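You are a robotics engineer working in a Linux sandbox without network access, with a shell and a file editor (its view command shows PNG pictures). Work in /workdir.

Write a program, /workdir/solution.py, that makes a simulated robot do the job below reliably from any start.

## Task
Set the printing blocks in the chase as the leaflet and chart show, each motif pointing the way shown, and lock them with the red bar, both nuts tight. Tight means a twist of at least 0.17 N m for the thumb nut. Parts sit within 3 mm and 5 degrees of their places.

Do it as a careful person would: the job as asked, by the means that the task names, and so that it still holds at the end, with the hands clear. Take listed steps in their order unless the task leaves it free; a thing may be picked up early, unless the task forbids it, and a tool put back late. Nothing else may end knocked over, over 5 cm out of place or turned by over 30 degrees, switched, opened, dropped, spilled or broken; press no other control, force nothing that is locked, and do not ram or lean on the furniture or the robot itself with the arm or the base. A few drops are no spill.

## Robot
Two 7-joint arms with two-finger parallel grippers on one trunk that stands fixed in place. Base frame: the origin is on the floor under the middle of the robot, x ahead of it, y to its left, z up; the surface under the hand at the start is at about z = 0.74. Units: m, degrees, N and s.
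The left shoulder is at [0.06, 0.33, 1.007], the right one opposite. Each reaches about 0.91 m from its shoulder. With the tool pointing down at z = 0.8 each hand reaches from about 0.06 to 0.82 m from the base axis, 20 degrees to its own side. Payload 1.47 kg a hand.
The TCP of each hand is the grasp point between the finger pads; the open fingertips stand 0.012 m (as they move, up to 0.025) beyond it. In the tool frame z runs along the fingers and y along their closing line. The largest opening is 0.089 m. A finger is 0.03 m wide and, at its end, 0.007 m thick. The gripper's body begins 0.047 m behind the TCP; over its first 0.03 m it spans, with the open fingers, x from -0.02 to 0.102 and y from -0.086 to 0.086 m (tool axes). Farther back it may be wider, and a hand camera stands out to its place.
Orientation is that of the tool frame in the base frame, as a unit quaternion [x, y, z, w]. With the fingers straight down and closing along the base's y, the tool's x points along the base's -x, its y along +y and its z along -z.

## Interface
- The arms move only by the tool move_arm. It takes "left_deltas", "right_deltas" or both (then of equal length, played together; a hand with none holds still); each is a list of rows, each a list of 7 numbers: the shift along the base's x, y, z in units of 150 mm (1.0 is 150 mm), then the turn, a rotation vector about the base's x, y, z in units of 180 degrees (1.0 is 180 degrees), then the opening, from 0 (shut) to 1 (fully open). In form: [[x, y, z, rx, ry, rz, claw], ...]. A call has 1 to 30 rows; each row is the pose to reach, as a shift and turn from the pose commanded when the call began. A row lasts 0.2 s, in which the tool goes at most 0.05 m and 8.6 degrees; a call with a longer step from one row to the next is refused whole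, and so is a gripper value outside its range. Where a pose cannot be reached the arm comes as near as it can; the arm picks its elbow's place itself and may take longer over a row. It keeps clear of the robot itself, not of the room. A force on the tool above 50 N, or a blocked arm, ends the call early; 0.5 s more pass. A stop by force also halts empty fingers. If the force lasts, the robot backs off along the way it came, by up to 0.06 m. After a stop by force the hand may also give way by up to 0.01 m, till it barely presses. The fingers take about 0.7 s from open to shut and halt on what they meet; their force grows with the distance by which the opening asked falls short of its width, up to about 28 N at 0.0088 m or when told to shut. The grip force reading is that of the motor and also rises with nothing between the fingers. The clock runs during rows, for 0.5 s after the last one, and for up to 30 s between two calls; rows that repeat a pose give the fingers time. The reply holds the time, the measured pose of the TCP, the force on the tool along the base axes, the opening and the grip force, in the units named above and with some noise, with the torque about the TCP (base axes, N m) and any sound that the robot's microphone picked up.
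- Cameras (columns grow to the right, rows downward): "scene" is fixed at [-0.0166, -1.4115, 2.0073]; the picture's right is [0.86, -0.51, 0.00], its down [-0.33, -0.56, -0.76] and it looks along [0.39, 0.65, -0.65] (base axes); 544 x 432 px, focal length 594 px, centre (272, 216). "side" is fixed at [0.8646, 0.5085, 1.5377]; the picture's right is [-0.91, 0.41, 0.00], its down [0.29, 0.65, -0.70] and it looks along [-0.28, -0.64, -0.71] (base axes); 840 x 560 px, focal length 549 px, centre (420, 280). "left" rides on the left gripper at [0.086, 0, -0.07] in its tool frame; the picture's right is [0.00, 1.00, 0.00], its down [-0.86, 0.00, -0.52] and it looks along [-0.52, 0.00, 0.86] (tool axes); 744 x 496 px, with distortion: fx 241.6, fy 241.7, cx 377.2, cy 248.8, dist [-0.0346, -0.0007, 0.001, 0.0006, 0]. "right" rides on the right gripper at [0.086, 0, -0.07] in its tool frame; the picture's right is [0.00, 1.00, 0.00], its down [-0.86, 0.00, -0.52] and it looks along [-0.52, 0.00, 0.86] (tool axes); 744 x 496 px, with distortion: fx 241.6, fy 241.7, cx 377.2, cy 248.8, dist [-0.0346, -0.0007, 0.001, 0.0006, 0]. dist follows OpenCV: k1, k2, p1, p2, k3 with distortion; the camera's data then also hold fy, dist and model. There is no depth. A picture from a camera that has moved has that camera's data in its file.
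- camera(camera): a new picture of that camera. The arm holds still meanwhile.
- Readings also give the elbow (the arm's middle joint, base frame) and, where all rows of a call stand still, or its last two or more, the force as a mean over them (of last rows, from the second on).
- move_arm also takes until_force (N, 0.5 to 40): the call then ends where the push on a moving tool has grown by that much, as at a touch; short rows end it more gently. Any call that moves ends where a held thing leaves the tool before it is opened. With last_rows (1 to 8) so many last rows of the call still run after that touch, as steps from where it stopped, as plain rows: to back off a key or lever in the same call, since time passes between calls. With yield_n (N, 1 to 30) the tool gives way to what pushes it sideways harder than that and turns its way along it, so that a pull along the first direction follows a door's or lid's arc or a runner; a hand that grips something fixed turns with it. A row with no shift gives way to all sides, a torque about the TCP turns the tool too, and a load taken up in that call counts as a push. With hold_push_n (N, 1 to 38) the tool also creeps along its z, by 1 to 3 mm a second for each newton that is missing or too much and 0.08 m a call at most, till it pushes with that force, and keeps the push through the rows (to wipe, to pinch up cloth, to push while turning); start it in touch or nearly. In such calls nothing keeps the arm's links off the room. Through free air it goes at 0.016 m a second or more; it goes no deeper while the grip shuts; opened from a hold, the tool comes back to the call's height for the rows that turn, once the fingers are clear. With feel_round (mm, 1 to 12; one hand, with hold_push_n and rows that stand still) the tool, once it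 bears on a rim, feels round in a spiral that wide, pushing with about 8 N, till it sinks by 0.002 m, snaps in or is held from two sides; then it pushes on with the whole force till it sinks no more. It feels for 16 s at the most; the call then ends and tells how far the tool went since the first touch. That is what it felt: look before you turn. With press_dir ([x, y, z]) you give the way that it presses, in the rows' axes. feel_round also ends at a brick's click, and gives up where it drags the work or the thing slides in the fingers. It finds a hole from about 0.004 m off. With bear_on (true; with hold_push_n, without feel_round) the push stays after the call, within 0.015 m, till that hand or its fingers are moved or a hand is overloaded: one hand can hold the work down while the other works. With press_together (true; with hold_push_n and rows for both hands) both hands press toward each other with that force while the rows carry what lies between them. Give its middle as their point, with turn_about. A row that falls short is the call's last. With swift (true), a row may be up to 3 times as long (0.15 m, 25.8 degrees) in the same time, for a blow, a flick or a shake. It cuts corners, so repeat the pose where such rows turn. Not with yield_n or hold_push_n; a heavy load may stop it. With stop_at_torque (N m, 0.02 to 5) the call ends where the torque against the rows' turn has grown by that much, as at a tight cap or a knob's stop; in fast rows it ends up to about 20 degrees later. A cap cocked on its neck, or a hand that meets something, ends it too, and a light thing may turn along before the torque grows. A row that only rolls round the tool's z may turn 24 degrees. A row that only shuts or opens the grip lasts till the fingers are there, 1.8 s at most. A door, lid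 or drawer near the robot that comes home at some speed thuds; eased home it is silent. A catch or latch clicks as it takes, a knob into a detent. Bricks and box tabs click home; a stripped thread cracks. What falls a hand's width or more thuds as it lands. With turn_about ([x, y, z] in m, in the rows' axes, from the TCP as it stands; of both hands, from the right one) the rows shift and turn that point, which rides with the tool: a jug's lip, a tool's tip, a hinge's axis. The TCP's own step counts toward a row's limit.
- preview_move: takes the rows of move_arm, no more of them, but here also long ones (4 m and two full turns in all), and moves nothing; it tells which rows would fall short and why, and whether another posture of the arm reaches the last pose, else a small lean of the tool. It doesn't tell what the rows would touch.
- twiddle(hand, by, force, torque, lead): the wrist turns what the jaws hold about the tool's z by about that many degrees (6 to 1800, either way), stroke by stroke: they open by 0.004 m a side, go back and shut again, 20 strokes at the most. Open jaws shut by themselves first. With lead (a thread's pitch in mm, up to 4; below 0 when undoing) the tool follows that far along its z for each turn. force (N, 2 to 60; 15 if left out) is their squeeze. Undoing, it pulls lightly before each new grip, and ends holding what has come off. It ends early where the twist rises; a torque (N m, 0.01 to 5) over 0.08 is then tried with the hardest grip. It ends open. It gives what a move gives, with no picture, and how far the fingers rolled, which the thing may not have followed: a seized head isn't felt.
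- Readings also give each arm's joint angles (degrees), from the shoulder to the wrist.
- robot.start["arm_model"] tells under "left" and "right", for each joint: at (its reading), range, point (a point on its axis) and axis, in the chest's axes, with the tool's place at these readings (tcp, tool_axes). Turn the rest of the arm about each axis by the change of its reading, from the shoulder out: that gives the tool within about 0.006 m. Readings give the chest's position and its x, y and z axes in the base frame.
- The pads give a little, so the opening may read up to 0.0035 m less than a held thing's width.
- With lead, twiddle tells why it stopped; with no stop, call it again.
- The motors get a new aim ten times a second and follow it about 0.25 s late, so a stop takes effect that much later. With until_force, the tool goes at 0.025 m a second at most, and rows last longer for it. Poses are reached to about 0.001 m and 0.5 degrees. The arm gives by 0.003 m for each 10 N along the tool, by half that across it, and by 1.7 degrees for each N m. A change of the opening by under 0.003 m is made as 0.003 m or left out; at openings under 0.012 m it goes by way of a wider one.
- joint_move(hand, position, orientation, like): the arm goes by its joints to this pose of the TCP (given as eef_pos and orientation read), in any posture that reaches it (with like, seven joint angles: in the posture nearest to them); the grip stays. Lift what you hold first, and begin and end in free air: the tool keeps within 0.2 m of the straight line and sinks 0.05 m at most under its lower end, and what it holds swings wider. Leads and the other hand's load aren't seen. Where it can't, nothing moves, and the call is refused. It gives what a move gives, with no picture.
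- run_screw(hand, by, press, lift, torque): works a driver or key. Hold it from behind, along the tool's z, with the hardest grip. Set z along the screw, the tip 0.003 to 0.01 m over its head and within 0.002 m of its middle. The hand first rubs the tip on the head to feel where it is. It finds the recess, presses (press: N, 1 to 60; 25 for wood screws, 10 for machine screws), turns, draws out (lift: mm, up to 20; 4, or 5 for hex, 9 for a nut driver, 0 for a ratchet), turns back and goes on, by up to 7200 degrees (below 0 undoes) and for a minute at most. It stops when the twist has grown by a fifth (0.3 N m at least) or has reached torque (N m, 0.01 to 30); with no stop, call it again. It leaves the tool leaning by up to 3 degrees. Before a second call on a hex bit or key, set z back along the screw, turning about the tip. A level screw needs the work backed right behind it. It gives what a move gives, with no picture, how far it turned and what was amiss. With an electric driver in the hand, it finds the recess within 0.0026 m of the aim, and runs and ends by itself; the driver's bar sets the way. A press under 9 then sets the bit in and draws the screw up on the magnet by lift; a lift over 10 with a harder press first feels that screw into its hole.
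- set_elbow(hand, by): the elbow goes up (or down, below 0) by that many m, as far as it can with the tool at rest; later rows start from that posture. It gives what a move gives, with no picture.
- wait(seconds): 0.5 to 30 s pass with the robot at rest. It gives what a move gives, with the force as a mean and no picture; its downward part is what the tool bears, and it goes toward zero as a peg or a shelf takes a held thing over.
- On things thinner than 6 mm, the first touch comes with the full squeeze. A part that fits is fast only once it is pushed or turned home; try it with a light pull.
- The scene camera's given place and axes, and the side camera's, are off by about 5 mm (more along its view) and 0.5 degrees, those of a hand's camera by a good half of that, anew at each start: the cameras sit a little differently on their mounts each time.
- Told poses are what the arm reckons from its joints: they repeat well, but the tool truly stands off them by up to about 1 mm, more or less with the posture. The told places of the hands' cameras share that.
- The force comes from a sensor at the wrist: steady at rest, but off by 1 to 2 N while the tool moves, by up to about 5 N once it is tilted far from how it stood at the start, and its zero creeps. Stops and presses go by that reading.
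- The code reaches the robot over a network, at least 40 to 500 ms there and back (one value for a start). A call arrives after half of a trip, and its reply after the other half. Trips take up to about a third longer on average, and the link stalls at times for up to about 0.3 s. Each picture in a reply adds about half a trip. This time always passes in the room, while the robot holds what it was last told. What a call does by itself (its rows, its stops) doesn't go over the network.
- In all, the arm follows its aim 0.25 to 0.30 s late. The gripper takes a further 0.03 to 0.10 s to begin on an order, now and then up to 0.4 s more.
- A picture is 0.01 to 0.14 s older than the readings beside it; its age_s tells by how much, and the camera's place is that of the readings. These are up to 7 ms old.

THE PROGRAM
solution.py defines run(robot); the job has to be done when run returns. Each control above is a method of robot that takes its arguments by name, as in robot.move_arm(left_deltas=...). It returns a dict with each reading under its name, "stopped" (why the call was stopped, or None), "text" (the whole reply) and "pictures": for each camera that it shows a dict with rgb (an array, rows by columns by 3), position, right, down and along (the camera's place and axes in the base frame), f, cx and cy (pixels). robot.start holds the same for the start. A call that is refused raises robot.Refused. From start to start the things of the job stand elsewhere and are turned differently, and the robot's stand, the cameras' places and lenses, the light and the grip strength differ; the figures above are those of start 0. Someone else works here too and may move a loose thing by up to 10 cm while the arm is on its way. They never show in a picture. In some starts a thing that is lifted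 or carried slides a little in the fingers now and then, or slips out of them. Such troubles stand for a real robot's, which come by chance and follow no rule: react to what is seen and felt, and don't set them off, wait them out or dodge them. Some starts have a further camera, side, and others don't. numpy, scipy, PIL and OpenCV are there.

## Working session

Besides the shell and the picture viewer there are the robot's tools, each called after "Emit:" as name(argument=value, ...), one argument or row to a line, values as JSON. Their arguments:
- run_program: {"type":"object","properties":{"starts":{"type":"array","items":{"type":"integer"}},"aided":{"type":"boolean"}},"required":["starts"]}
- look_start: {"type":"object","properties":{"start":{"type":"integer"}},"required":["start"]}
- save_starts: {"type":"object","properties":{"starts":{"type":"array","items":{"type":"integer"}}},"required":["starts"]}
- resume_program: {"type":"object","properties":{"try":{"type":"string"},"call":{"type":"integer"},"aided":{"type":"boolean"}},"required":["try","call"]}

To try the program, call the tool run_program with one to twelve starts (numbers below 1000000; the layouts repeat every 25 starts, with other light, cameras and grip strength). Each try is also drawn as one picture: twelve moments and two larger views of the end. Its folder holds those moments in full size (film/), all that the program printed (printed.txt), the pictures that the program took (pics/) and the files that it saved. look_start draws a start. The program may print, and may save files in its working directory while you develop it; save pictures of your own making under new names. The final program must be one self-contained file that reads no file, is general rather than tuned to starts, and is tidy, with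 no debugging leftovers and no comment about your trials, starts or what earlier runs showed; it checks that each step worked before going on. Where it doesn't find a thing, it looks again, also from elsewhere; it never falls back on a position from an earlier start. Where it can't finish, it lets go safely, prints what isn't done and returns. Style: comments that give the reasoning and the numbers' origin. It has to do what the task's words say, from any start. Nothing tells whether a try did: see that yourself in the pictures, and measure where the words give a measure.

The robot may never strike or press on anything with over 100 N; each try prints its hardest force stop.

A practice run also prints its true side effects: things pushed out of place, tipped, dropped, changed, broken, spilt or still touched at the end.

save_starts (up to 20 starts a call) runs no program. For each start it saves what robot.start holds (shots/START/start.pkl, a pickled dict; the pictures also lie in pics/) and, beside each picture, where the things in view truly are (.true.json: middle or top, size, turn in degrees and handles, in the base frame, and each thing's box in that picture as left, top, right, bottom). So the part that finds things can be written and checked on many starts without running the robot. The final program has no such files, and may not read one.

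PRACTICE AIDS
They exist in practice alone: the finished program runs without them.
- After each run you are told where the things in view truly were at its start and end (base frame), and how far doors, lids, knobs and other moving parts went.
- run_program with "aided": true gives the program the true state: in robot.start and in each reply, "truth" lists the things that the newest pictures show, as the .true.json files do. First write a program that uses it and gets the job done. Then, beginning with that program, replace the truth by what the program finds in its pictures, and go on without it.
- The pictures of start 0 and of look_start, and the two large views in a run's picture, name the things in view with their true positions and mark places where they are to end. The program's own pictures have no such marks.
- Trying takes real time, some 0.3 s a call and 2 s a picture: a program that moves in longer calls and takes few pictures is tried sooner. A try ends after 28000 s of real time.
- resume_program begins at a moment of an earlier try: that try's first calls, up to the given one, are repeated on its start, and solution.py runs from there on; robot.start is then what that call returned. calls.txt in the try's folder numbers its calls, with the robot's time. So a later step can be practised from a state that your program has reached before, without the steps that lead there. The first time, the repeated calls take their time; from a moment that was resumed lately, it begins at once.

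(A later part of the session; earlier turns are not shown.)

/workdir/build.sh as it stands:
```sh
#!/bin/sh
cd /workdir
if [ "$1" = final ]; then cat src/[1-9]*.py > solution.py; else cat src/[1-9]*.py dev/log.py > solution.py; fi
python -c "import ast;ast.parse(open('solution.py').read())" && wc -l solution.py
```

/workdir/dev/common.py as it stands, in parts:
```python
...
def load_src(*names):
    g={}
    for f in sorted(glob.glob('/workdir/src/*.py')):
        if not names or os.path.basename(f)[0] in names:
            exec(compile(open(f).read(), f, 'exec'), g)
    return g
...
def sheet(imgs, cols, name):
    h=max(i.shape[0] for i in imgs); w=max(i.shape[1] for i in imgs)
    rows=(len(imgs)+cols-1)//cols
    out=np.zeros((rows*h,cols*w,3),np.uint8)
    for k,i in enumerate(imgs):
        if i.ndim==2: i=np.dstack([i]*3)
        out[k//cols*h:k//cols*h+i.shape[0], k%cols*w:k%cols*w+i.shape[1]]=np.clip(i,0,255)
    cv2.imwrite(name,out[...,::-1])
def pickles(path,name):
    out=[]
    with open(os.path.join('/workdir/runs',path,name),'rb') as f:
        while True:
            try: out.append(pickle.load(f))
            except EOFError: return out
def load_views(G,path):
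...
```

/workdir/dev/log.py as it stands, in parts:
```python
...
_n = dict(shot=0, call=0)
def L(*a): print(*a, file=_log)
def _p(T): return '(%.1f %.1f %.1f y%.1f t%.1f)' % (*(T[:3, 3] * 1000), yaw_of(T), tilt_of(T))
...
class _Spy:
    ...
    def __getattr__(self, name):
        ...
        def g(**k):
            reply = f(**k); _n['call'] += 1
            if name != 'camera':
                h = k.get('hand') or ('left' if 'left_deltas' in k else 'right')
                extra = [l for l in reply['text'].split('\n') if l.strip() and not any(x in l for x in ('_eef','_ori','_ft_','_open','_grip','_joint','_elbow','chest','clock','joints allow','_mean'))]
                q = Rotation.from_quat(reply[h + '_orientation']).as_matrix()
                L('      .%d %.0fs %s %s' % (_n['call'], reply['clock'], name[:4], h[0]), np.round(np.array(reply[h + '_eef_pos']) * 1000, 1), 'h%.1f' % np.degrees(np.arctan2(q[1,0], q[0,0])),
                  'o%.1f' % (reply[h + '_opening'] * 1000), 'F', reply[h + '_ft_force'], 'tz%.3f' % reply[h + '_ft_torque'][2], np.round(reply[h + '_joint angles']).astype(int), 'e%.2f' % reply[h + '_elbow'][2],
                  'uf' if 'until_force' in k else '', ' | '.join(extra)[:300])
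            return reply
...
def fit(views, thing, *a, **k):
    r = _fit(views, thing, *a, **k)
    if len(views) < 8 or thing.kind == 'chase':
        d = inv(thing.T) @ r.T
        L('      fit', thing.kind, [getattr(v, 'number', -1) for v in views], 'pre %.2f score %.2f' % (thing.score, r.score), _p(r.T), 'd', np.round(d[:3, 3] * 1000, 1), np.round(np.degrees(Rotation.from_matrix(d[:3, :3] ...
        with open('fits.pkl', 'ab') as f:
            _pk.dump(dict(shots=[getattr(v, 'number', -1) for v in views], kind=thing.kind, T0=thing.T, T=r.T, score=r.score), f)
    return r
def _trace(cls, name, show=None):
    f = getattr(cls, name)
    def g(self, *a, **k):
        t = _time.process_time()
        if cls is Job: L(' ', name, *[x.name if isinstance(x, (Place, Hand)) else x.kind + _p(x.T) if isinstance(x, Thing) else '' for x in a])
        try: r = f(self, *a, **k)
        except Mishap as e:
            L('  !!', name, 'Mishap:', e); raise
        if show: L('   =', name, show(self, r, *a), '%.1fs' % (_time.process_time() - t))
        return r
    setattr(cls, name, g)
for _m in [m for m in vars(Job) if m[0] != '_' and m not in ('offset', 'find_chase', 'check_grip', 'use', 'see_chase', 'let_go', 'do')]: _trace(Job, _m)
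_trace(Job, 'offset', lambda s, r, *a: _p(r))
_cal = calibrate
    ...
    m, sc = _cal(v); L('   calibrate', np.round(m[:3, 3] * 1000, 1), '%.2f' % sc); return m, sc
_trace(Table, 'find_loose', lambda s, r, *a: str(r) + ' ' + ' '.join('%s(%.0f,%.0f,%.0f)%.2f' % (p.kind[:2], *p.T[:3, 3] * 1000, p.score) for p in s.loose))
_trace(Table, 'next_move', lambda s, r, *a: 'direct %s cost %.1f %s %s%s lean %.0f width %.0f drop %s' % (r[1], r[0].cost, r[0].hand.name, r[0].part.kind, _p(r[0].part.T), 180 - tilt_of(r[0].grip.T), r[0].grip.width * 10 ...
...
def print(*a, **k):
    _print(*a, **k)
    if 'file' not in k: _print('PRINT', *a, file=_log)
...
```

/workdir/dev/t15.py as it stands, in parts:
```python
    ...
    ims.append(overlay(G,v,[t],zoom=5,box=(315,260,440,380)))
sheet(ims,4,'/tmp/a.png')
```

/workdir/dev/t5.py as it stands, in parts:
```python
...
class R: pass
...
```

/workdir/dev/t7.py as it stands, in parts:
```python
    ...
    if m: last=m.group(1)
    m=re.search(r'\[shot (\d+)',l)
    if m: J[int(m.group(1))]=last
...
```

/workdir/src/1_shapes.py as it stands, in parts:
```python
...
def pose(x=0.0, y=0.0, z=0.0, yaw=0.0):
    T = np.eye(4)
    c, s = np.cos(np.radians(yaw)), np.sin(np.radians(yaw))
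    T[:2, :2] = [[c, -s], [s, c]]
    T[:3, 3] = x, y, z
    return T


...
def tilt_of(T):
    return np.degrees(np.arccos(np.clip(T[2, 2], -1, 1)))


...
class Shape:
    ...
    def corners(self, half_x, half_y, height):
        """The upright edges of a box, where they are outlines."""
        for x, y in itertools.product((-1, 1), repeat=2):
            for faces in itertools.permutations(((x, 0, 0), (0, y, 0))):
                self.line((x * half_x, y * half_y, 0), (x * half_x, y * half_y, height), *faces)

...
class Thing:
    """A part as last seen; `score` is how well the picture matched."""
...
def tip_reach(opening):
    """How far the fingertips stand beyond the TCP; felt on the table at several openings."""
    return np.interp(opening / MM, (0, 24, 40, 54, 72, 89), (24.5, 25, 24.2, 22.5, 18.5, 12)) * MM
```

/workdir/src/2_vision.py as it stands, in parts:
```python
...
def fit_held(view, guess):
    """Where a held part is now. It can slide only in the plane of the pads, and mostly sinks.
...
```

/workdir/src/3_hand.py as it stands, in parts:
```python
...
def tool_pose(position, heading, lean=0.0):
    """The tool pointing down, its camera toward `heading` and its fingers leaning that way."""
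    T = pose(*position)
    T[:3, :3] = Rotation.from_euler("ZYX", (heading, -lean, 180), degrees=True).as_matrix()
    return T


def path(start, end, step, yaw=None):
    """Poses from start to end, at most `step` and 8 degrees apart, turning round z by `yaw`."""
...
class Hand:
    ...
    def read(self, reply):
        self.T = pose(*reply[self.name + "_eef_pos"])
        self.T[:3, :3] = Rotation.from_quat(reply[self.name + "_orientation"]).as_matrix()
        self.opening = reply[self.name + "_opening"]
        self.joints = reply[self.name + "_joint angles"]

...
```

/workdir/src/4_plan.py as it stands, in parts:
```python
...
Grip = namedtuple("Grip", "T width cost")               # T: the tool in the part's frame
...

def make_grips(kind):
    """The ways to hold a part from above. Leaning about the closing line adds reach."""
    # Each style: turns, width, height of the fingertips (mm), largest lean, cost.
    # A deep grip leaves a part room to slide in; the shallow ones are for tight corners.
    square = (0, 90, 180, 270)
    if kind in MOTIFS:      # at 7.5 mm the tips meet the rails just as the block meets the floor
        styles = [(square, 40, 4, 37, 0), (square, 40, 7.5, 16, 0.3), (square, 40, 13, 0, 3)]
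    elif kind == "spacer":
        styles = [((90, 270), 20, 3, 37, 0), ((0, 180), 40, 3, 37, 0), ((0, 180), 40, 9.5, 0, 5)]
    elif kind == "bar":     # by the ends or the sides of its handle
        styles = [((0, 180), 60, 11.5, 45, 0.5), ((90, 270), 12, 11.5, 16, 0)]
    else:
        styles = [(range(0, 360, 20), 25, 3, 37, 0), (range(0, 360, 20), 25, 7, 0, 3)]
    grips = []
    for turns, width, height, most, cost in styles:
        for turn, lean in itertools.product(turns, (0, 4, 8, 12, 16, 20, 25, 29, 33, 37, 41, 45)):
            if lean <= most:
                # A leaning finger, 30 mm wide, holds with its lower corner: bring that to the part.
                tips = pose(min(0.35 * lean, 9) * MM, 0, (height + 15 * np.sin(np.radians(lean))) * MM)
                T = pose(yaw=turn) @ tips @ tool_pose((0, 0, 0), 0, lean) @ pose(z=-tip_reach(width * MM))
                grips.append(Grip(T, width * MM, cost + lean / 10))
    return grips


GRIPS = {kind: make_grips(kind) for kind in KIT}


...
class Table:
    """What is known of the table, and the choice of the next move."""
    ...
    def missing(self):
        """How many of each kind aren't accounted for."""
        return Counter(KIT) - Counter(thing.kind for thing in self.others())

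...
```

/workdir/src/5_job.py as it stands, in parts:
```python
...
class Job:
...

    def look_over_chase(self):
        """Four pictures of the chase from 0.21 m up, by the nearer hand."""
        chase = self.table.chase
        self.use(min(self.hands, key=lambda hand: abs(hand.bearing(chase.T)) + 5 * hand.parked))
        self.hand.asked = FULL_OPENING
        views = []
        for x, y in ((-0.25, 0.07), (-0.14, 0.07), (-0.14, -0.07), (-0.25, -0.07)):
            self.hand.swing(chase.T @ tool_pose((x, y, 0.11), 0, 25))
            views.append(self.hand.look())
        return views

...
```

View /workdir/shots/15/pics/000_scene.png

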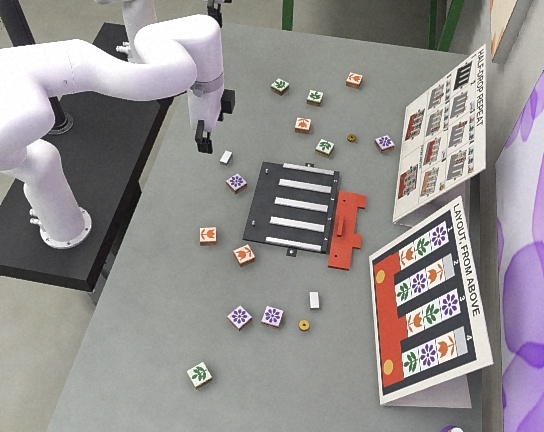

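```bash
cd /workdir && python - <<'EOF'
s=open('src/4_plan.py').read()
a=s.index('def make_grips'); b=s.index('GRIPS = ')
s=s[:a]+'''def make_grips(kind):
    """The ways to hold a part from above. Leaning about the closing line adds reach."""
    # Each style: turns, width, height of the fingertips, how far they stay short of the middle
    # (mm), largest lean, cost. A deep grip leaves the part room to slide in; the shallow ones
    # are for tight corners.
    square, round_about = (0, 90, 180, 270), range(0, 360, 20)
    if kind in MOTIFS:      # at 7.5 mm the tips meet the rails just as the block meets the floor
        styles = [(square, 40, 4, 0, 37, 0), (square, 40, 7.5, 0, 16, 0.3), (square, 40, 12, 11, 37, 3)]
    elif kind == "spacer":
        styles = [((90, 270), 20, 3, 0, 37, 0), ((0, 180), 40, 3, 0, 37, 0), ((0, 180), 40, 9.5, 0, 0, 5)]
    elif kind == "bar":     # by the ends or the sides of its handle
        styles = [((0, 180), 60, 11.5, 0, 45, 0.5), ((90, 270), 12, 11.5, 0, 16, 0)]
    else:
        styles = [(round_about, 25, 3, 0, 37, 0), (round_about, 25, 6, 8, 0, 3)]
    grips = []
    for turns, width, height, short, most, cost in styles:
        for turn, lean in itertools.product(turns, (0, 4, 8, 12, 16, 20, 25, 29, 33, 37, 41, 45)):
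            if lean <= most:
                # A leaning finger, 30 mm wide, holds with its lower corner: bring that to the part.
                tips = np.array([min(0.35 * lean, 9) - short, 0, height + 15 * np.sin(np.radians(lean))])
                T = pose(yaw=turn) @ tool_pose(tips * MM, 0, lean) @ pose(z=-tip_reach(width * MM))
                grips.append(Grip(T, width * MM, cost + lean / 10))
    return grips


'''+s[b:]
open('src/4_plan.py','w').write(s)
EOF
python dev/t5.py 15 0 22 | cut -c1-250; cat dev/t14.py | head -3 >/dev/null
cat > dev/t14.py <<'EOF'
import sys,time,itertools; sys.path.insert(0,'dev')
from common import *
G=load_src('1','2'); globals().update({k:G[k] for k in 'pose Thing fit leeway inv MM shifted fit_held'.split()}); from scipy.spatial.transform import Rotation as R
for run in sys.argv[1:]:
    vs=load_views(G,run); F=pickles(run,'fits.pkl'); out=[]
    for n,v in enumerate(vs):
        fs=[f for f in F if f['shots']==[n] and f['kind']!='chase']
        if len(fs)!=2 or fs[0]['T0'][2,3]<0.78: continue
        T=fs[0]['T0']; kind=fs[0]['kind']; along=np.cross(v.tool[:3,1],(0,0,1))
        r=fit_held(v,Thing(kind,T)); d=(r.T-T)[:3,3]/MM
        out.append('%s %.2f a%.1f z%.1f c%.1f p%.1f'%(kind[:2],r.score,d@along,d[2],d@v.tool[:3,1],np.degrees(R.from_matrix(r.T[:3,:3]@T[:3,:3].T).as_rotvec()@v.tool[:3,1])))
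    print(run,' | '.join(out))
EOF
python dev/t14.py 010_start25 010_start26 010_start27 010_start28
```

```text
15 7s spRp, spRp, flR, leL, tuL, tuR, flR, leL, flR, leR, tuR, tuR, flL/37 c9, leR/8, baR, nuL/4
0 7s spR/8p, spL/8>(0.63,0.03), spRp, flR, leR, tuR, tuR, flR, leR, flR/8, leR/16, tuR, tuR, flL/37p c7, leR/16p, baR/8, nuL
22 8s spRp, spL/29p c6, flL/4, leR, tuL, tuR, flR, leL, flR, leR/16, tuR, tuL/20p, flR/16, leL/12>(0.73,0.15), leL/8, baR/20, nuR
010_start25 sp 0.94 a-0.8 z-1.7 c0.3 p-0.8 | sp 0.97 a0.1 z0.6 c-0.4 p-0.8 | sp 1.00 a0.4 z-1.1 c0.2 p-0.5 | fl 0.98 a0.1 z0.2 c0.1 p0.0 | le 0.86 a0.8 z0.6 c0.0 p1.0 | tu 0.85 a0.2 z0.7 c-0.1 p0.5 | tu 0.90 a1.1 z0.1 c-0.1 p-0.0 | fl 0.95 a0.2 z-0.3 c0.0 p0.3 | le 0.95 a0.0 z0.2 c0.1 p0.0 | fl 0.97 a0.5 z-0.2 c0.1 p-0.6 | le 0.97 a0.4 z-0.0 c-0.2 p-0.4 | tu 0.97 a0.6 z0.8 c-0.2 p0.4 | tu 0.92 a0.5 z0.4 c0.1 p0.3 | fl 0.88 a0.3 z0.6 c0.3 p-0.4
010_start26 sp 0.96 a0.8 z-0.6 c0.2 p0.7 | sp 0.87 a-0.2 z-0.0 c-0.1 p0.3
010_start27 sp 0.97 a-0.3 z0.4 c-0.3 p0.7 | sp 0.85 a0.1 z-0.2 c0.2 p0.0 | fl 0.99 a0.0 z0.4 c-0.4 p0.0 | le 0.82 a-0.8 z0.3 c-0.1 p1.0 | tu 0.96 a0.8 z-10.3 c-0.7 p-0.9 | tu 0.86 a0.2 z1.0 c-0.5 p0.4 | tu 0.81 a0.1 z1.2 c-0.1 p0.2 | tu 0.86 a0.2 z0.6 c-0.4 p0.6
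010_start28 sp 1.00 a0.6 z0.0 c-0.3 p-0.2 | sp 0.90 a-0.3 z0.2 c0.1 p-0.5 | fl 0.88 a0.2 z-0.2 c-0.3 p0.2 | le 0.99 a0.5 z-0.4 c-0.3 p-0.3 | tu 0.90 a1.4 z-3.7 c-0.7 p-0.1 | tu 0.91 a0.5 z1.6 c-0.1 p-0.4 | fl 0.88 a0.5 z0.3 c-0.1 p0.2 | le 0.93 a-0.1 z0.7 c-0.1 p0.1 | fl 0.87 a0.8 z-0.6 c0.1 p0.7 | le 0.99 a-0.5 z-0.3 c-0.5 p-0.5 | tu 0.96 a0.1 z-0.6 c-0.3 p0.1 | tu 0.85 a1.6 z0.1 c0.1 p0.4 | fl 0.99 a3.3 z-1.2 c-0.1 p0.5 | le 0.83 a0.7 z-0.2 c-0.1 p0.9 | ba 0.87 a-0.0 z-0.0 c-0.1 p0.0 | nu 0.91 a0.9 z2.1 c-0.3 p0.1 | nu 0.91 a0.6 z0.3 c0.3 p0.5
```

```bash
cd /workdir && python - <<'EOF'
s=open('dev/log.py').read()
s=s.replace("    if len(views) < 8 or thing.kind == 'chase':","    if not _n.get('quiet') and (len(views) < 8 or thing.kind == 'chase'):")
s=s.replace("def _trace(cls","""def _quiet(f):
    def g(*a, **k):
        _n['quiet'] = _n.get('quiet', 0) + 1
        try: return f(*a, **k)
        finally: _n['quiet'] -= 1
    return g
_held = _quiet(fit_held)
def fit_held(view, guess):
    r = _held(view, guess); d = (r.T - guess.T)[:3, 3] / MM
    L('      held', guess.kind, [view.number], '%.2f' % r.score, 'a%.1f z%.1f c%.1f' % (d @ np.cross(view.tool[:3, 1], (0, 0, 1)), d[2], d @ view.tool[:3, 1]), 'SLID' if np.linalg.norm(d) > 3 else '')
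    with open('fits.pkl', 'ab') as f: _pk.dump(dict(shots=[view.number], kind=guess.kind, T0=guess.T, T=r.T, score=r.score, held=True), f)
    return r
Table.find_strays = _quiet(Table.find_strays)
def _trace(cls""")
s=s.replace("'o%.1f' % (reply[h + '_opening'] * 1000),","'o%.1f g%.0f' % (reply[h + '_opening'] * 1000, reply[h + '_grip_force']),")
s=s.replace("np.round(np.array(reply[h + '_eef_pos']) * 1000, 1)","'[%.1f %.1f %.1f]' % tuple(np.array(reply[h + '_eef_pos']) * 1000)")
s=s.replace("('offset', 'find_chase', 'check_grip', 'use', 'see_chase', 'let_go', 'do')","('offset', 'find_chase', 'check_grip', 'use', 'see_chase', 'let_go', 'do', 'fill', 'bring')")
s=s.replace("_trace(Job, 'offset', lambda s, r, *a: _p(r))","_trace(Job, 'offset', lambda s, r, *a: np.round(r, 1))\n_trace(Hand, 'descend', lambda s, r, *a: '%.1f' % (r * 1000))\n_trace(Hand, 'stroke', lambda s, r, *a: '%s %s' % (a[1], r))")
s=s.replace("""_trace(Table, 'find_loose', lambda s, r, *a: str(r) + ' ' + ' '.join('%s(%.0f,%.0f,%.0f)%.2f' % (p.kind[:2], *p.T[:3, 3] * 1000, p.score) for p in s.loose))""",
"""for _m in ('find_loose', 'find_strays'): _trace(Table, _m, lambda s, r, *a: str(dict(s.missing())) + ' ' + ' '.join('%s(%.0f,%.0f,%.0f t%.0f)%.2f' % (p.kind[:2], *p.T[:3, 3] * 1000, tilt_of(p.T), p.score) for p in s.loose[::-1]))""")
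s=s.replace("        if cls is Job: L(","        if cls is Job: L(").replace("            L('  !!', name, 'Mishap:', e); raise","            raise")
s=s.replace("        try: r = f(self, *a, **k)\n        except Mishap as e:\n            raise\n","        r = f(self, *a, **k)\n")
open('dev/log.py','w').write(s)
EOF
cat > dev/events.sh <<'EOF'
#!/bin/sh
# events.sh NNN : notable events of a batch
for r in /workdir/runs/$1_start*; do
echo "== $(basename $r) grip $(grep -o ' g[0-9]* ' $r/log.txt | tr -d ' g' | sort -n | tail -1) picks $(grep -c '^  pick' $r/log.txt) strokes $(grep '= stroke' $r/log.txt | awk '{printf "%s", ($4=="True")?($3=="0.3"?"F":"T"):($3=="0.3"?"f":".")}')"
grep "PRINT\|SLID\|Traceback\|Error\|left the tool\|find_strays\|sound" $r/log.txt | grep -v "PRINT.*left the tool" | sed 's/F \[.*e1\.[0-9]*//; s/; the commanded.*//; s/^ *//' | cut -c1-${2:-150}
done
EOF
chmod +x dev/events.sh; ./build.sh; tail -32 dev/log.py | head -16
```

```text
1344 solution.py
    r = _held(view, guess); d = (r.T - guess.T)[:3, 3] / MM
    L('      held', guess.kind, [view.number], '%.2f' % r.score, 'a%.1f z%.1f c%.1f' % (d @ np.cross(view.tool[:3, 1], (0, 0, 1)), d[2], d @ view.tool[:3, 1]), 'SLID' if np.linalg.norm(d) > 3 else '')
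    with open('fits.pkl', 'ab') as f: _pk.dump(dict(shots=[view.number], kind=guess.kind, T0=guess.T, T=r.T, score=r.score, held=True), f)
    return r
Table.find_strays = _quiet(Table.find_strays)
def _trace(cls, name, show=None):
    f = getattr(cls, name)
    def g(self, *a, **k):
        t = _time.process_time()
        if cls is Job: L(' ', name, *[x.name if isinstance(x, (Place, Hand)) else x.kind + _p(x.T) if isinstance(x, Thing) else '' for x in a])
        r = f(self, *a, **k)
        if show: L('   =', name, show(self, r, *a), '%.1fs' % (_time.process_time() - t))
        return r
    setattr(cls, name, g)
for _m in [m for m in vars(Job) if m[0] != '_' and m not in ('offset', 'find_chase', 'check_grip', 'use', 'see_chase', 'let_go', 'do', 'fill', 'bring')]: _trace(Job, _m)
_trace(Job, 'offset', lambda s, r, *a: np.round(r, 1))
```

Emit:
run_program(
  starts=[29,40],
)

```text
start 29: the program ran to its end; ended at 1881 s after 1054 calls; force stops 0; side effects: none; picture: runs/016_start29/film.png
truly, at the start (base frame, m): flower block middle [0.473, -0.138, 0.752], turned 116.0 degrees; leaf block middle [0.596, 0.047, 0.752], turned -152.0 degrees; tulip block middle [0.423, -0.346, 0.752], turned -16.0 degrees; half spacer middle [0.38, -0.147, 0.748], turned 108.0 degrees; tulip block middle [0.786, 0.1, 0.752], turned 7.0 degrees; flower block middle [0.594, -0.516, 0.752], turned 140.0 degrees; leaf block middle [0.591, -0.022, 0.752], turned 103.0 degrees; flower block middle [0.777, -0.41, 0.752], turned 104.0 degrees; leaf block middle [0.76, -0.472, 0.752], turned -82.0 degrees; tulip block middle [0.643, 0.28, 0.752], turned 55.0 degrees; half spacer middle [0.687, -0.494, 0.748], turned 167.0 degrees; tulip block middle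 [0.423, -0.265, 0.752], turned 174.0 degrees; flower block middle [0.594, -0.654, 0.752], turned 85.0 degrees; leaf block middle [0.359, -0.058, 0.752], turned -48.0 degrees; locking bar middle [0.778, -0.143, 0.751], turned 105.0 degrees; thumb nut middle [0.694, 0.11, 0.746], turned -80.0 degrees
truly, at the end (base frame, m): flower block middle [0.68, -0.106, 0.76], turned 90.0 degrees; leaf block middle [0.596, 0.047, 0.752], turned -152.0 degrees; tulip block middle [0.544, -0.185, 0.764], turned -70.0 degrees; half spacer middle [0.69, -0.169, 0.756], turned 90.0 degrees; tulip block middle [0.66, -0.169, 0.76], turned 90.0 degrees; flower block middle [0.61, -0.239, 0.765], turned 168.0 degrees; leaf block middle [0.591, -0.022, 0.752], turned 103.0 degrees; flower block middle [0.777, -0.41, 0.752], turned 104.0 degrees; leaf block middle [0.76, -0.472, 0.752], turned -82.0 degrees; tulip block middle [0.62, -0.168, 0.76], turned 90.0 degrees; half spacer middle [0.69, -0.292, 0.756], turned -90.0 degrees; tulip block middle [0.6, -0.106, 0.76], turned -90.0 degrees; flower block middle [0.594, -0.656, 0.752], turned 85.0 degrees; leaf block middle [0.64, -0.106, 0.76], turned -90.0 degrees; locking bar middle [0.778, -0.143, 0.751], turned 105.0 degrees; thumb nut middle [0.694, 0.11, 0.746], turned -80.0 degrees
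the tulip of column 1: stopped in row 13 (right hand): the held thing left the tool; the commanded pose is now the measured one
the tulip of column 2: the fingers met something behind the tulip of column 2
the flower of column 2: the flower of column 2 doesn't go in
the flower of column 2: the flower of column 2 doesn't go in
the flower of column 2: the flower of column 2 doesn't go in
the flower of column 2: stopped in row 13 (right hand): the held thing left the tool; the commanded pose is now the measured one
the flower of column 2: the flower of column 2 doesn't go in
the flower of column 2: the flower of column 2 doesn't go in
the flower of column 2: the flower of column 2 doesn't go in
the flower of column 2: the flower of column 2 doesn't go in
Not done: the flower of column 2; the leaf of column 2; the flower of column 3; the leaf of column 3; the tulip of column 3; the tulip of column 4; the flower of column 4; the leaf of column 4; the bar; the left nut; the right nut

start 40: the program ran to its end; ended at 1343 s after 799 calls; force stops 0; side effects: none; picture: runs/016_start40/film.png
truly, at the start (base frame, m): flower block middle [0.824, 0.103, 0.752], turned -145.0 degrees; leaf block middle [0.607, 0.243, 0.752], turned -6.0 degrees; tulip block middle [0.419, -0.291, 0.752], turned -75.0 degrees; half spacer middle [0.402, -0.032, 0.748], turned -101.0 degrees; tulip block middle [0.712, 0.343, 0.752], turned -101.0 degrees; flower block middle [0.451, -0.116, 0.752], turned -129.0 degrees; leaf block middle [0.663, 0.054, 0.752], turned 164.0 degrees; flower block middle [0.618, -0.474, 0.752], turned 174.0 degrees; leaf block middle [0.49, -0.636, 0.752], turned 133.0 degrees; tulip block middle [0.589, 0.126, 0.752], turned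 179.0 degrees; half spacer middle [0.704, -0.412, 0.748], turned 103.0 degrees; tulip block middle [0.519, -0.327, 0.752], turned 128.0 degrees; flower block middle [0.545, -0.49, 0.752], turned -125.0 degrees; leaf block middle [0.496, 0.269, 0.752], turned 63.0 degrees; locking bar middle [0.758, -0.197, 0.751], turned -90.0 degrees; thumb nut middle [0.732, 0.111, 0.746], turned 173.0 degrees
truly, at the end (base frame, m): flower block middle [0.577, -0.243, 0.76], turned -180.0 degrees; leaf block middle [0.64, -0.057, 0.76], turned -90.0 degrees; tulip block middle [0.6, -0.181, 0.76], turned -90.0 degrees; half spacer middle [0.69, -0.118, 0.756], turned -90.0 degrees; tulip block middle [0.6, -0.057, 0.76], turned -90.0 degrees; flower block middle [0.68, -0.056, 0.76], turned -180.0 degrees; leaf block middle [0.663, 0.054, 0.752], turned 164.0 degrees; flower block middle [0.62, -0.119, 0.76], turned -180.0 degrees; leaf block middle [0.64, -0.18, 0.76], turned -90.0 degrees; tulip block middle [0.66, -0.118, 0.76], turned 90.0 degrees; half spacer middle [0.69, -0.242, 0.756], turned -90.0 degrees; tulip block middle [0.66, -0.242, 0.76], turned 90.0 degrees; flower block middle [0.68, -0.18, 0.76], turned -90.0 degrees; leaf block middle [0.58, -0.119, 0.76], turned 90.0 degrees; locking bar middle [0.758, -0.197, 0.751], turned -90.0 degrees; thumb nut middle [0.732, 0.111, 0.746], turned 173.0 degrees
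the flower of column 4: no room to push the flower of column 4
the flower of column 4: no way to bring a flower there
the flower of column 4: no way to bring a flower there
the flower of column 4: no way to bring a flower there
the flower of column 4: no way to bring a flower there
the flower of column 4: no way to bring a flower there
the flower of column 4: no way to bring a flower there
the flower of column 4: no way to bring a flower there
Not done: the flower of column 4; the leaf of column 4; the bar; the left nut; the right nut
```

```bash
cd /workdir; dev/events.sh 016; grep -n "left the tool" -B8 runs/016_start29/log.txt | grep -v shot | cut -c1-200 | head -24; grep -n "no room" -B22 runs/016_start40/log.txt | cut -c1-200| grep -v shot
```

```text
== 016_start29 grip 28 picks 18 strokes 
.109 197s move r [580.2 -129.1 829.7] h7.2 o0.0 g22   stopped in row 13 (right hand): the held thing left the tool
= find_strays {'tulip': 1} nu(510,-539,739 t0)0.60 tu(644,281,741 t0)0.62 tu(424,-264,740 t0)0.67 fl(595,-515,739 t0)0.72 fl(595,-653,740 t0)0.72 le(5
= find_strays {'tulip': 1} tu(424,-265,741 t0)0.64 fl(778,-409,740 t0)0.65 tu(644,281,741 t0)0.66 le(761,-472,740 t0)0.70 nu(510,-538,739 t0)0.72 fl(5
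held tulip [50] 0.97 a0.0 z-5.0 c-0.5 SLID
PRINT the tulip of column 2: the fingers met something behind the tulip of column 2
= find_strays {'tulip': 2} nu(510,-539,739 t0)0.67 fl(595,-515,739 t0)0.74 fl(595,-653,740 t0)0.76 le(592,-21,742 t0)0.77 le(597,48,742 t0)0.79 tu(787
= find_strays {'tulip': 2} fl(778,-409,740 t0)0.67 le(761,-472,740 t0)0.68 fl(595,-653,740 t0)0.72 fl(595,-515,740 t0)0.73 nu(510,-538,739 t0)0.73 tu(
held tulip [80] 0.92 a-0.1 z-3.5 c0.1 SLID
PRINT the flower of column 2: the flower of column 2 doesn't go in
= find_strays {'tulip': 2} nu(510,-539,739 t0)0.68 fl(595,-515,739 t0)0.71 fl(595,-653,740 t0)0.74 le(592,-21,742 t0)0.77 le(597,48,742 t0)0.81 nu(696
= find_strays {'tulip': 2} fl(778,-409,740 t0)0.65 le(761,-472,739 t0)0.67 fl(595,-653,740 t0)0.67 fl(595,-515,740 t0)0.71 nu(510,-538,739 t0)0.73 le(
PRINT the flower of column 2: the flower of column 2 doesn't go in
= find_strays {'tulip': 2} nu(510,-539,739 t0)0.71 fl(594,-653,740 t0)0.77 fl(595,-516,739 t0)0.79 le(592,-21,742 t0)0.81 fl(777,-409,740 t0)0.81 le(5
= find_strays {'tulip': 2} fl(778,-409,740 t0)0.62 le(761,-472,740 t0)0.66 fl(595,-653,739 t0)0.72 nu(510,-538,739 t0)0.74 fl(595,-515,740 t0)0.76 le(
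held flower [141] 0.60 a0.7 z-11.4 c0.1 SLID
held flower [142] 0.60 a0.6 z-11.4 c0.1 SLID
held flower [143] 0.62 a-0.3 z-9.9 c0.0 SLID
held flower [144] 0.60 a-0.2 z-9.8 c0.2 SLID
PRINT the flower of column 2: the flower of column 2 doesn't go in
= find_strays {'tulip': 2} nu(510,-538,739 t0)0.65 fl(595,-653,740 t0)0.76 le(592,-21,742 t0)0.77 fl(594,-515,739 t0)0.77 le(597,48,742 t0)0.80 fl(777
= find_strays {'tulip': 2} fl(778,-409,740 t0)0.65 le(761,-472,739 t0)0.69 nu(510,-538,739 t0)0.72 fl(595,-653,740 t0)0.73 fl(595,-515,740 t0)0.75 le(
.634 1126s move r [616.4 -166.9 828.7] h-0.2 o0.0 g21   stopped in row 13 (right hand): the held thing left the tool
= find_strays {'flower': 1, 'tulip': 2} nu(510,-539,739 t0)0.69 fl(595,-653,740 t0)0.73 le(592,-21,742 t0)0.80 le(597,48,742 t0)0.82 fl(777,-409,740 t
= find_strays {'flower': 1, 'tulip': 2} fl(778,-409,740 t0)0.67 le(761,-472,740 t0)0.72 fl(595,-653,739 t0)0.74 nu(510,-539,739 t0)0.76 nu(696,111,740
PRINT the flower of column 2: the flower of column 2 doesn't go in
= find_strays {'flower': 1, 'tulip': 2} nu(510,-539,738 t0)0.69 le(592,-21,742 t0)0.74 fl(595,-653,740 t0)0.75 le(597,48,742 t0)0.81 fl(777,-409,740 t
= find_strays {'flower': 1, 'tulip': 2} fl(778,-409,740 t0)0.64 le(761,-472,740 t0)0.70 nu(510,-538,739 t0)0.73 fl(595,-653,740 t0)0.76 le(597,48,742 
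PRINT the flower of column 2: the flower of column 2 doesn't go in
= find_strays {'flower': 1, 'tulip': 2} nu(510,-539,739 t0)0.64 fl(595,-654,739 t0)0.73 le(592,-21,741 t0)0.80 le(597,48,742 t0)0.80 fl(777,-409,740 t
= find_strays {'flower': 1, 'tulip': 2} fl(778,-409,740 t0)0.63 le(761,-472,740 t0)0.68 fl(594,-654,740 t0)0.70 nu(510,-538,739 t0)0.72 le(592,-21,742
held flower [253] 0.94 a-0.1 z-10.9 c-0.2 SLID
held flower [254] 0.94 a-0.1 z-10.8 c-0.2 SLID
held flower [255] 0.94 a-0.3 z-10.7 c-0.6 SLID
held flower [256] 0.95 a-0.3 z-10.9 c-0.2 SLID
PRINT the flower of column 2: the flower of column 2 doesn't go in
= find_strays {'flower': 1, 'tulip': 2} nu(510,-539,739 t0)0.66 fl(595,-655,739 t0)0.77 fl(777,-409,740 t0)0.80 le(592,-21,742 t0)0.80 nu(696,111,740 
= find_strays {'flower': 1, 'tulip': 2} fl(778,-409,740 t0)0.65 le(761,-472,740 t0)0.69 fl(595,-655,739 t0)0.70 nu(510,-538,739 t0)0.70 nu(696,111,740
PRINT the flower of column 2: the flower of column 2 doesn't go in
PRINT Not done: the flower of column 2; the leaf of column 2; the flower of column 3; the leaf of column 3; the tulip of column 3; the tulip of column
== 016_start40 grip 27 picks 13 strokes 
PRINT the flower of column 4: no room to push the flower of column 4
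= find_strays {'flower': 1} ba(740,-197,738 t0)0.64 le(664,54,739 t0)0.64 nu(733,112,739 t0)0.77 nu(694,-477,740 t0)0.77 0.0s
= find_strays {'flower': 1} ba(740,-197,739 t0)0.61 le(664,54,739 t0)0.67 nu(733,112,739 t0)0.72 nu(694,-477,740 t0)0.76 0.0s
PRINT the flower of column 4: no way to bring a flower there
= find_strays {'flower': 1} le(664,54,739 t0)0.63 ba(740,-197,739 t0)0.66 nu(733,112,739 t0)0.75 nu(694,-477,740 t0)0.80 0.0s
= find_strays {'flower': 1} ba(740,-197,739 t0)0.58 le(664,54,739 t0)0.63 nu(733,112,739 t0)0.73 nu(694,-477,740 t0)0.78 0.0s
PRINT the flower of column 4: no way to bring a flower there
= find_strays {'flower': 1} ba(740,-197,738 t0)0.61 le(664,54,739 t0)0.62 nu(733,112,739 t0)0.73 nu(694,-477,740 t0)0.77 0.0s
= find_strays {'flower': 1} ba(740,-197,739 t0)0.57 le(664,54,739 t0)0.66 nu(733,112,739 t0)0.71 nu(694,-477,740 t0)0.78 0.0s
PRINT the flower of column 4: no way to bring a flower there
= find_strays {'flower': 1} le(664,54,739 t0)0.64 ba(740,-197,738 t0)0.64 nu(733,112,739 t0)0.74 nu(694,-477,740 t0)0.79 0.0s
= find_strays {'flower': 1} ba(740,-197,739 t0)0.56 le(664,54,739 t0)0.67 nu(733,112,739 t0)0.72 nu(694,-477,740 t0)0.73 0.0s
PRINT the flower of column 4: no way to bring a flower there
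= find_strays {'flower': 1} le(664,54,739 t0)0.63 ba(740,-197,739 t0)0.64 nu(733,112,739 t0)0.76 nu(694,-477,740 t0)0.79 0.0s
= find_strays {'flower': 1} ba(740,-197,739 t0)0.57 le(664,54,739 t0)0.67 nu(733,112,739 t0)0.73 nu(694,-477,740 t0)0.75 0.0s
PRINT the flower of column 4: no way to bring a flower there
= find_strays {'flower': 1} ba(740,-197,739 t0)0.61 le(664,54,739 t0)0.65 nu(733,112,739 t0)0.71 nu(694,-477,740 t0)0.79 0.0s
= find_strays {'flower': 1} ba(740,-197,739 t0)0.56 le(664,54,739 t0)0.64 nu(733,112,739 t0)0.69 nu(694,-477,740 t0)0.76 0.0s
PRINT the flower of column 4: no way to bring a flower there
= find_strays {'flower': 1} ba(740,-197,739 t0)0.61 le(664,54,739 t0)0.66 nu(733,112,739 t0)0.71 nu(694,-477,740 t0)0.80 0.0s
= find_strays {'flower': 1} ba(740,-197,739 t0)0.57 le(664,54,739 t0)0.67 nu(733,112,739 t0)0.72 nu(694,-477,740 t0)0.73 0.0s
PRINT the flower of column 4: no way to bring a flower there
PRINT Not done: the flower of column 4; the leaf of column 4; the bar; the left nut; the right nut
196-      .104 187s join r [424.7 -345.6 870.1] h74.4 o48.0 g0 F [0.0, 0.0, -0.1] tz0.000 [  2 -12  -5 147  -1  45 -76] e1.30  
197-      .105 188s move r [424.7 -345.7 818.5] h74.4 o48.0 g0 F [0.1, 0.0, -0.1] tz0.010 [  2  -4  -5 149  -1  35 -76] e1.30  
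199-      fit tulip [24] pre 0.95 score 0.92 (423.3 -345.3 740.7 y73.8 t0.0) d [-1.7  0.1 -0.9] [ 0.   0.  -0.6]
200-      .107 193s move r [423.2 -345.2 771.8] h73.9 o48.0 g0 F [0.2, 0.2, -0.1] tz0.010 [  2   4  -4 151   0  26 -76] e1.30 uf 
201-   = descend -0.6 0.0s
202-      .108 194s move r [423.3 -345.2 772.0] h73.9 o40.0 g28 F [0.1, 0.0, -0.1] tz0.010 [  2   4  -4 151   0  26 -76] e1.30  
203-  put_in tulip(423.3 -345.3 740.7 y73.8 t0.0)   the tulip of column 1
204:      .109 197s move r [580.2 -129.1 829.7] h7.2 o0.0 g22 F [0.2, 0.1, -0.5] tz-0.010 [ 20  26   1 106  -1  49  14] e1.25  stopped in row 13 (right hand): the held thing left the tool; the command
205:PRINT the tulip of column 1: stopped in row 13 (right hand): the held thing left the tool; the commanded pose is now the measured one
--
878-      .629 1115s join r [593.5 -515.8 870.2] h-40.0 o88.8 g0 F [0.3, 0.5, -0.7] tz-0.030 [-20  24   0 102   0  54  21] e1.25  
879-      .630 1117s move r [595.7 -513.3 815.9] h-40.5 o48.4 g0 F [0.3, 0.6, -0.4] tz-0.020 [-19  28   0 104   0  47  22] e1.24  
881-      fit flower [169] pre 0.81 score 0.92 (594.0 -515.2 739.3 y-40.3 t0.0) d [-0.2  0.7 -0.2] [ 0.  0. -0.]
882-      .632 1121s move r [594.6 -514.2 770.7] h-40.5 o48.4 g0 F [0.0, 0.6, -0.3] tz-0.030 [-19  33   0 106   0  41  21] e1.22 uf 
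883-   = descend -0.3 0.0s
884-      .633 1123s move r [594.3 -514.2 770.8] h-40.5 o40.0 g27 F [0.1, 0.4, -0.1] tz-0.020 [-19  33   0 106   0  41  21] e1.22  
885-  put_in flower(594.0 -515.2 739.3 y-40.3 t0.0)   the flower of column 2
886:      .634 1126s move r [616.4 -166.9 828.7] h-0.2 o0.0 g21 F [0.0, 1.0, -0.3] tz-0.030 [  5  31  13 100  -8  51  22] e1.23  stopped in row 13 (right hand): the held thing left the tool; the comma
887:PRINT the flower of column 2: stopped in row 13 (right hand): the held thing left the tool; the commanded pose is now the measured one
429-      fit flower [47] pre 0.85 score 1.00 (824.6 102.9 739.5 y35.0 t0.0) d [ 0.3 -0.5 -0.2] [ 0.   0.  -0.3]
430-      .233 432s move l [822.0 105.9 772.3] h-54.8 o48.0 g0 F [0.4, -0.8, 0.1] tz0.020 [ 10  68   6  52  29  38 -64] e1.07 uf 
431-   = descend 0.3 0.0s
432-      .234 434s move l [822.0 105.9 772.6] h-54.9 o40.0 g27 F [0.1, -0.8, 0.3] tz0.040 [ 10  68   6  52  29  38 -64] e1.07  
433-  put_in flower(824.6 102.9 739.5 y35.0 t0.0)   the flower of column 4
434-      .235 439s move l [531.4 -188.9 829.8] h-89.9 o40.0 g27 F [0.3, -1.2, 0.3] tz-0.020 [ 30  42  18  91  27  28 -71] e1.19  
435-      .236 440s move l [578.0 -238.2 826.1] h-89.8 o40.0 g27 F [0.4, -0.8, 0.2] tz-0.020 [ 35  57  14  66  22  38 -64] e1.13  
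437-      held flower [48] 0.78 a0.8 z-0.8 c-0.0 
438-      fit chase [48] pre 0.44 score 0.58 (702.3 -150.1 741.8 y0.1 t0.1) d [-0.2 -1.1  1.8] [-0.1  0.  -0.1]
439-      .238 444s move l [577.4 -239.9 780.4] h-89.8 o40.0 g27 F [0.1, -0.4, 0.3] tz-0.010 [ 35  62  15  64  22  35 -66] e1.10 uf 
440-   = descend -2.9 0.0s
441-      .239 446s move l [577.4 -239.9 780.4] h-89.8 o48.0 g0 F [0.1, -1.2, 0.3] tz0.000 [ 35  62  15  64  22  35 -66] e1.10  
442-      .240 447s move l [577.1 -240.0 825.8] h-89.9 o48.0 g0 F [0.5, -0.9, 0.4] tz-0.040 [ 35  57  14  65  21  38 -64] e1.12  
443-  settle flower(577.8 -242.3 748.0 y0.2 t0.0) the flower of column 4
444-  offset flower(577.8 -242.3 748.0 y0.2 t0.0) the flower of column 4
446-      fit chase [49] pre 0.44 score 0.63 (702.9 -150.1 740.7 y0.1 t0.0) d [ 0.4 -1.1  0.7] [-0.  -0.  -0.1]
447-      fit flower [49] pre 1.00 score 1.00 (577.6 -244.0 748.7 y0.2 t0.0) d [-0.5 -0.7 -0. ] [0.  0.  0.1]
448-   = offset [-45.5  -0.7] 0.0s
449-  push_home flower(577.3 -243.0 748.0 y0.3 t0.0) the flower of column 4
450:PRINT the flower of column 4: no room to push the flower of column 4
```

View /workdir/runs/016_start29/film.png

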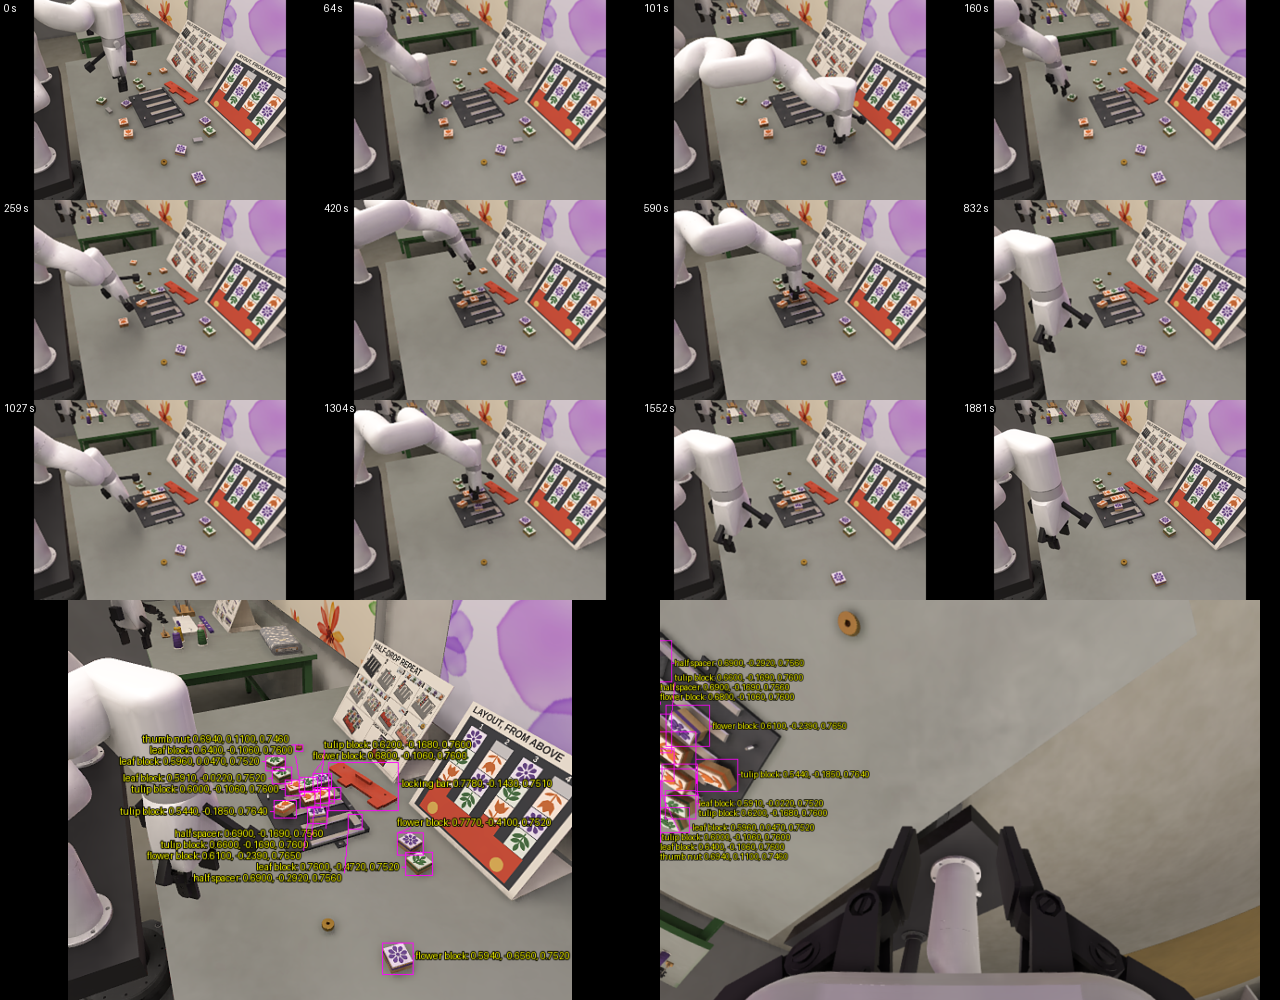

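```bash
cd /workdir && grep -n "look_over_chase" -A16 runs/016_start29/log.txt | grep shot | tail -4; python - <<'EOF'
import sys; sys.path.insert(0,'dev')
from common import *
G=load_src('1','2')
import re
log=open('runs/016_start29/log.txt').read()
i=log.rindex('look_over_chase'); ns=[int(x) for x in re.findall(r'\[shot (\d+)',log[i:])[:4]]
vs=load_views(G,'016_start29')
sheet([vs[n].rgb for n in ns],2,'/tmp/a.png')
EOF
```

```text
1324-      [shot 265 right call 979 ]
1326-      [shot 266 right call 981 ]
1330-      [shot 267 right call 985 ]
1334-      [shot 268 right call 989 ]
```

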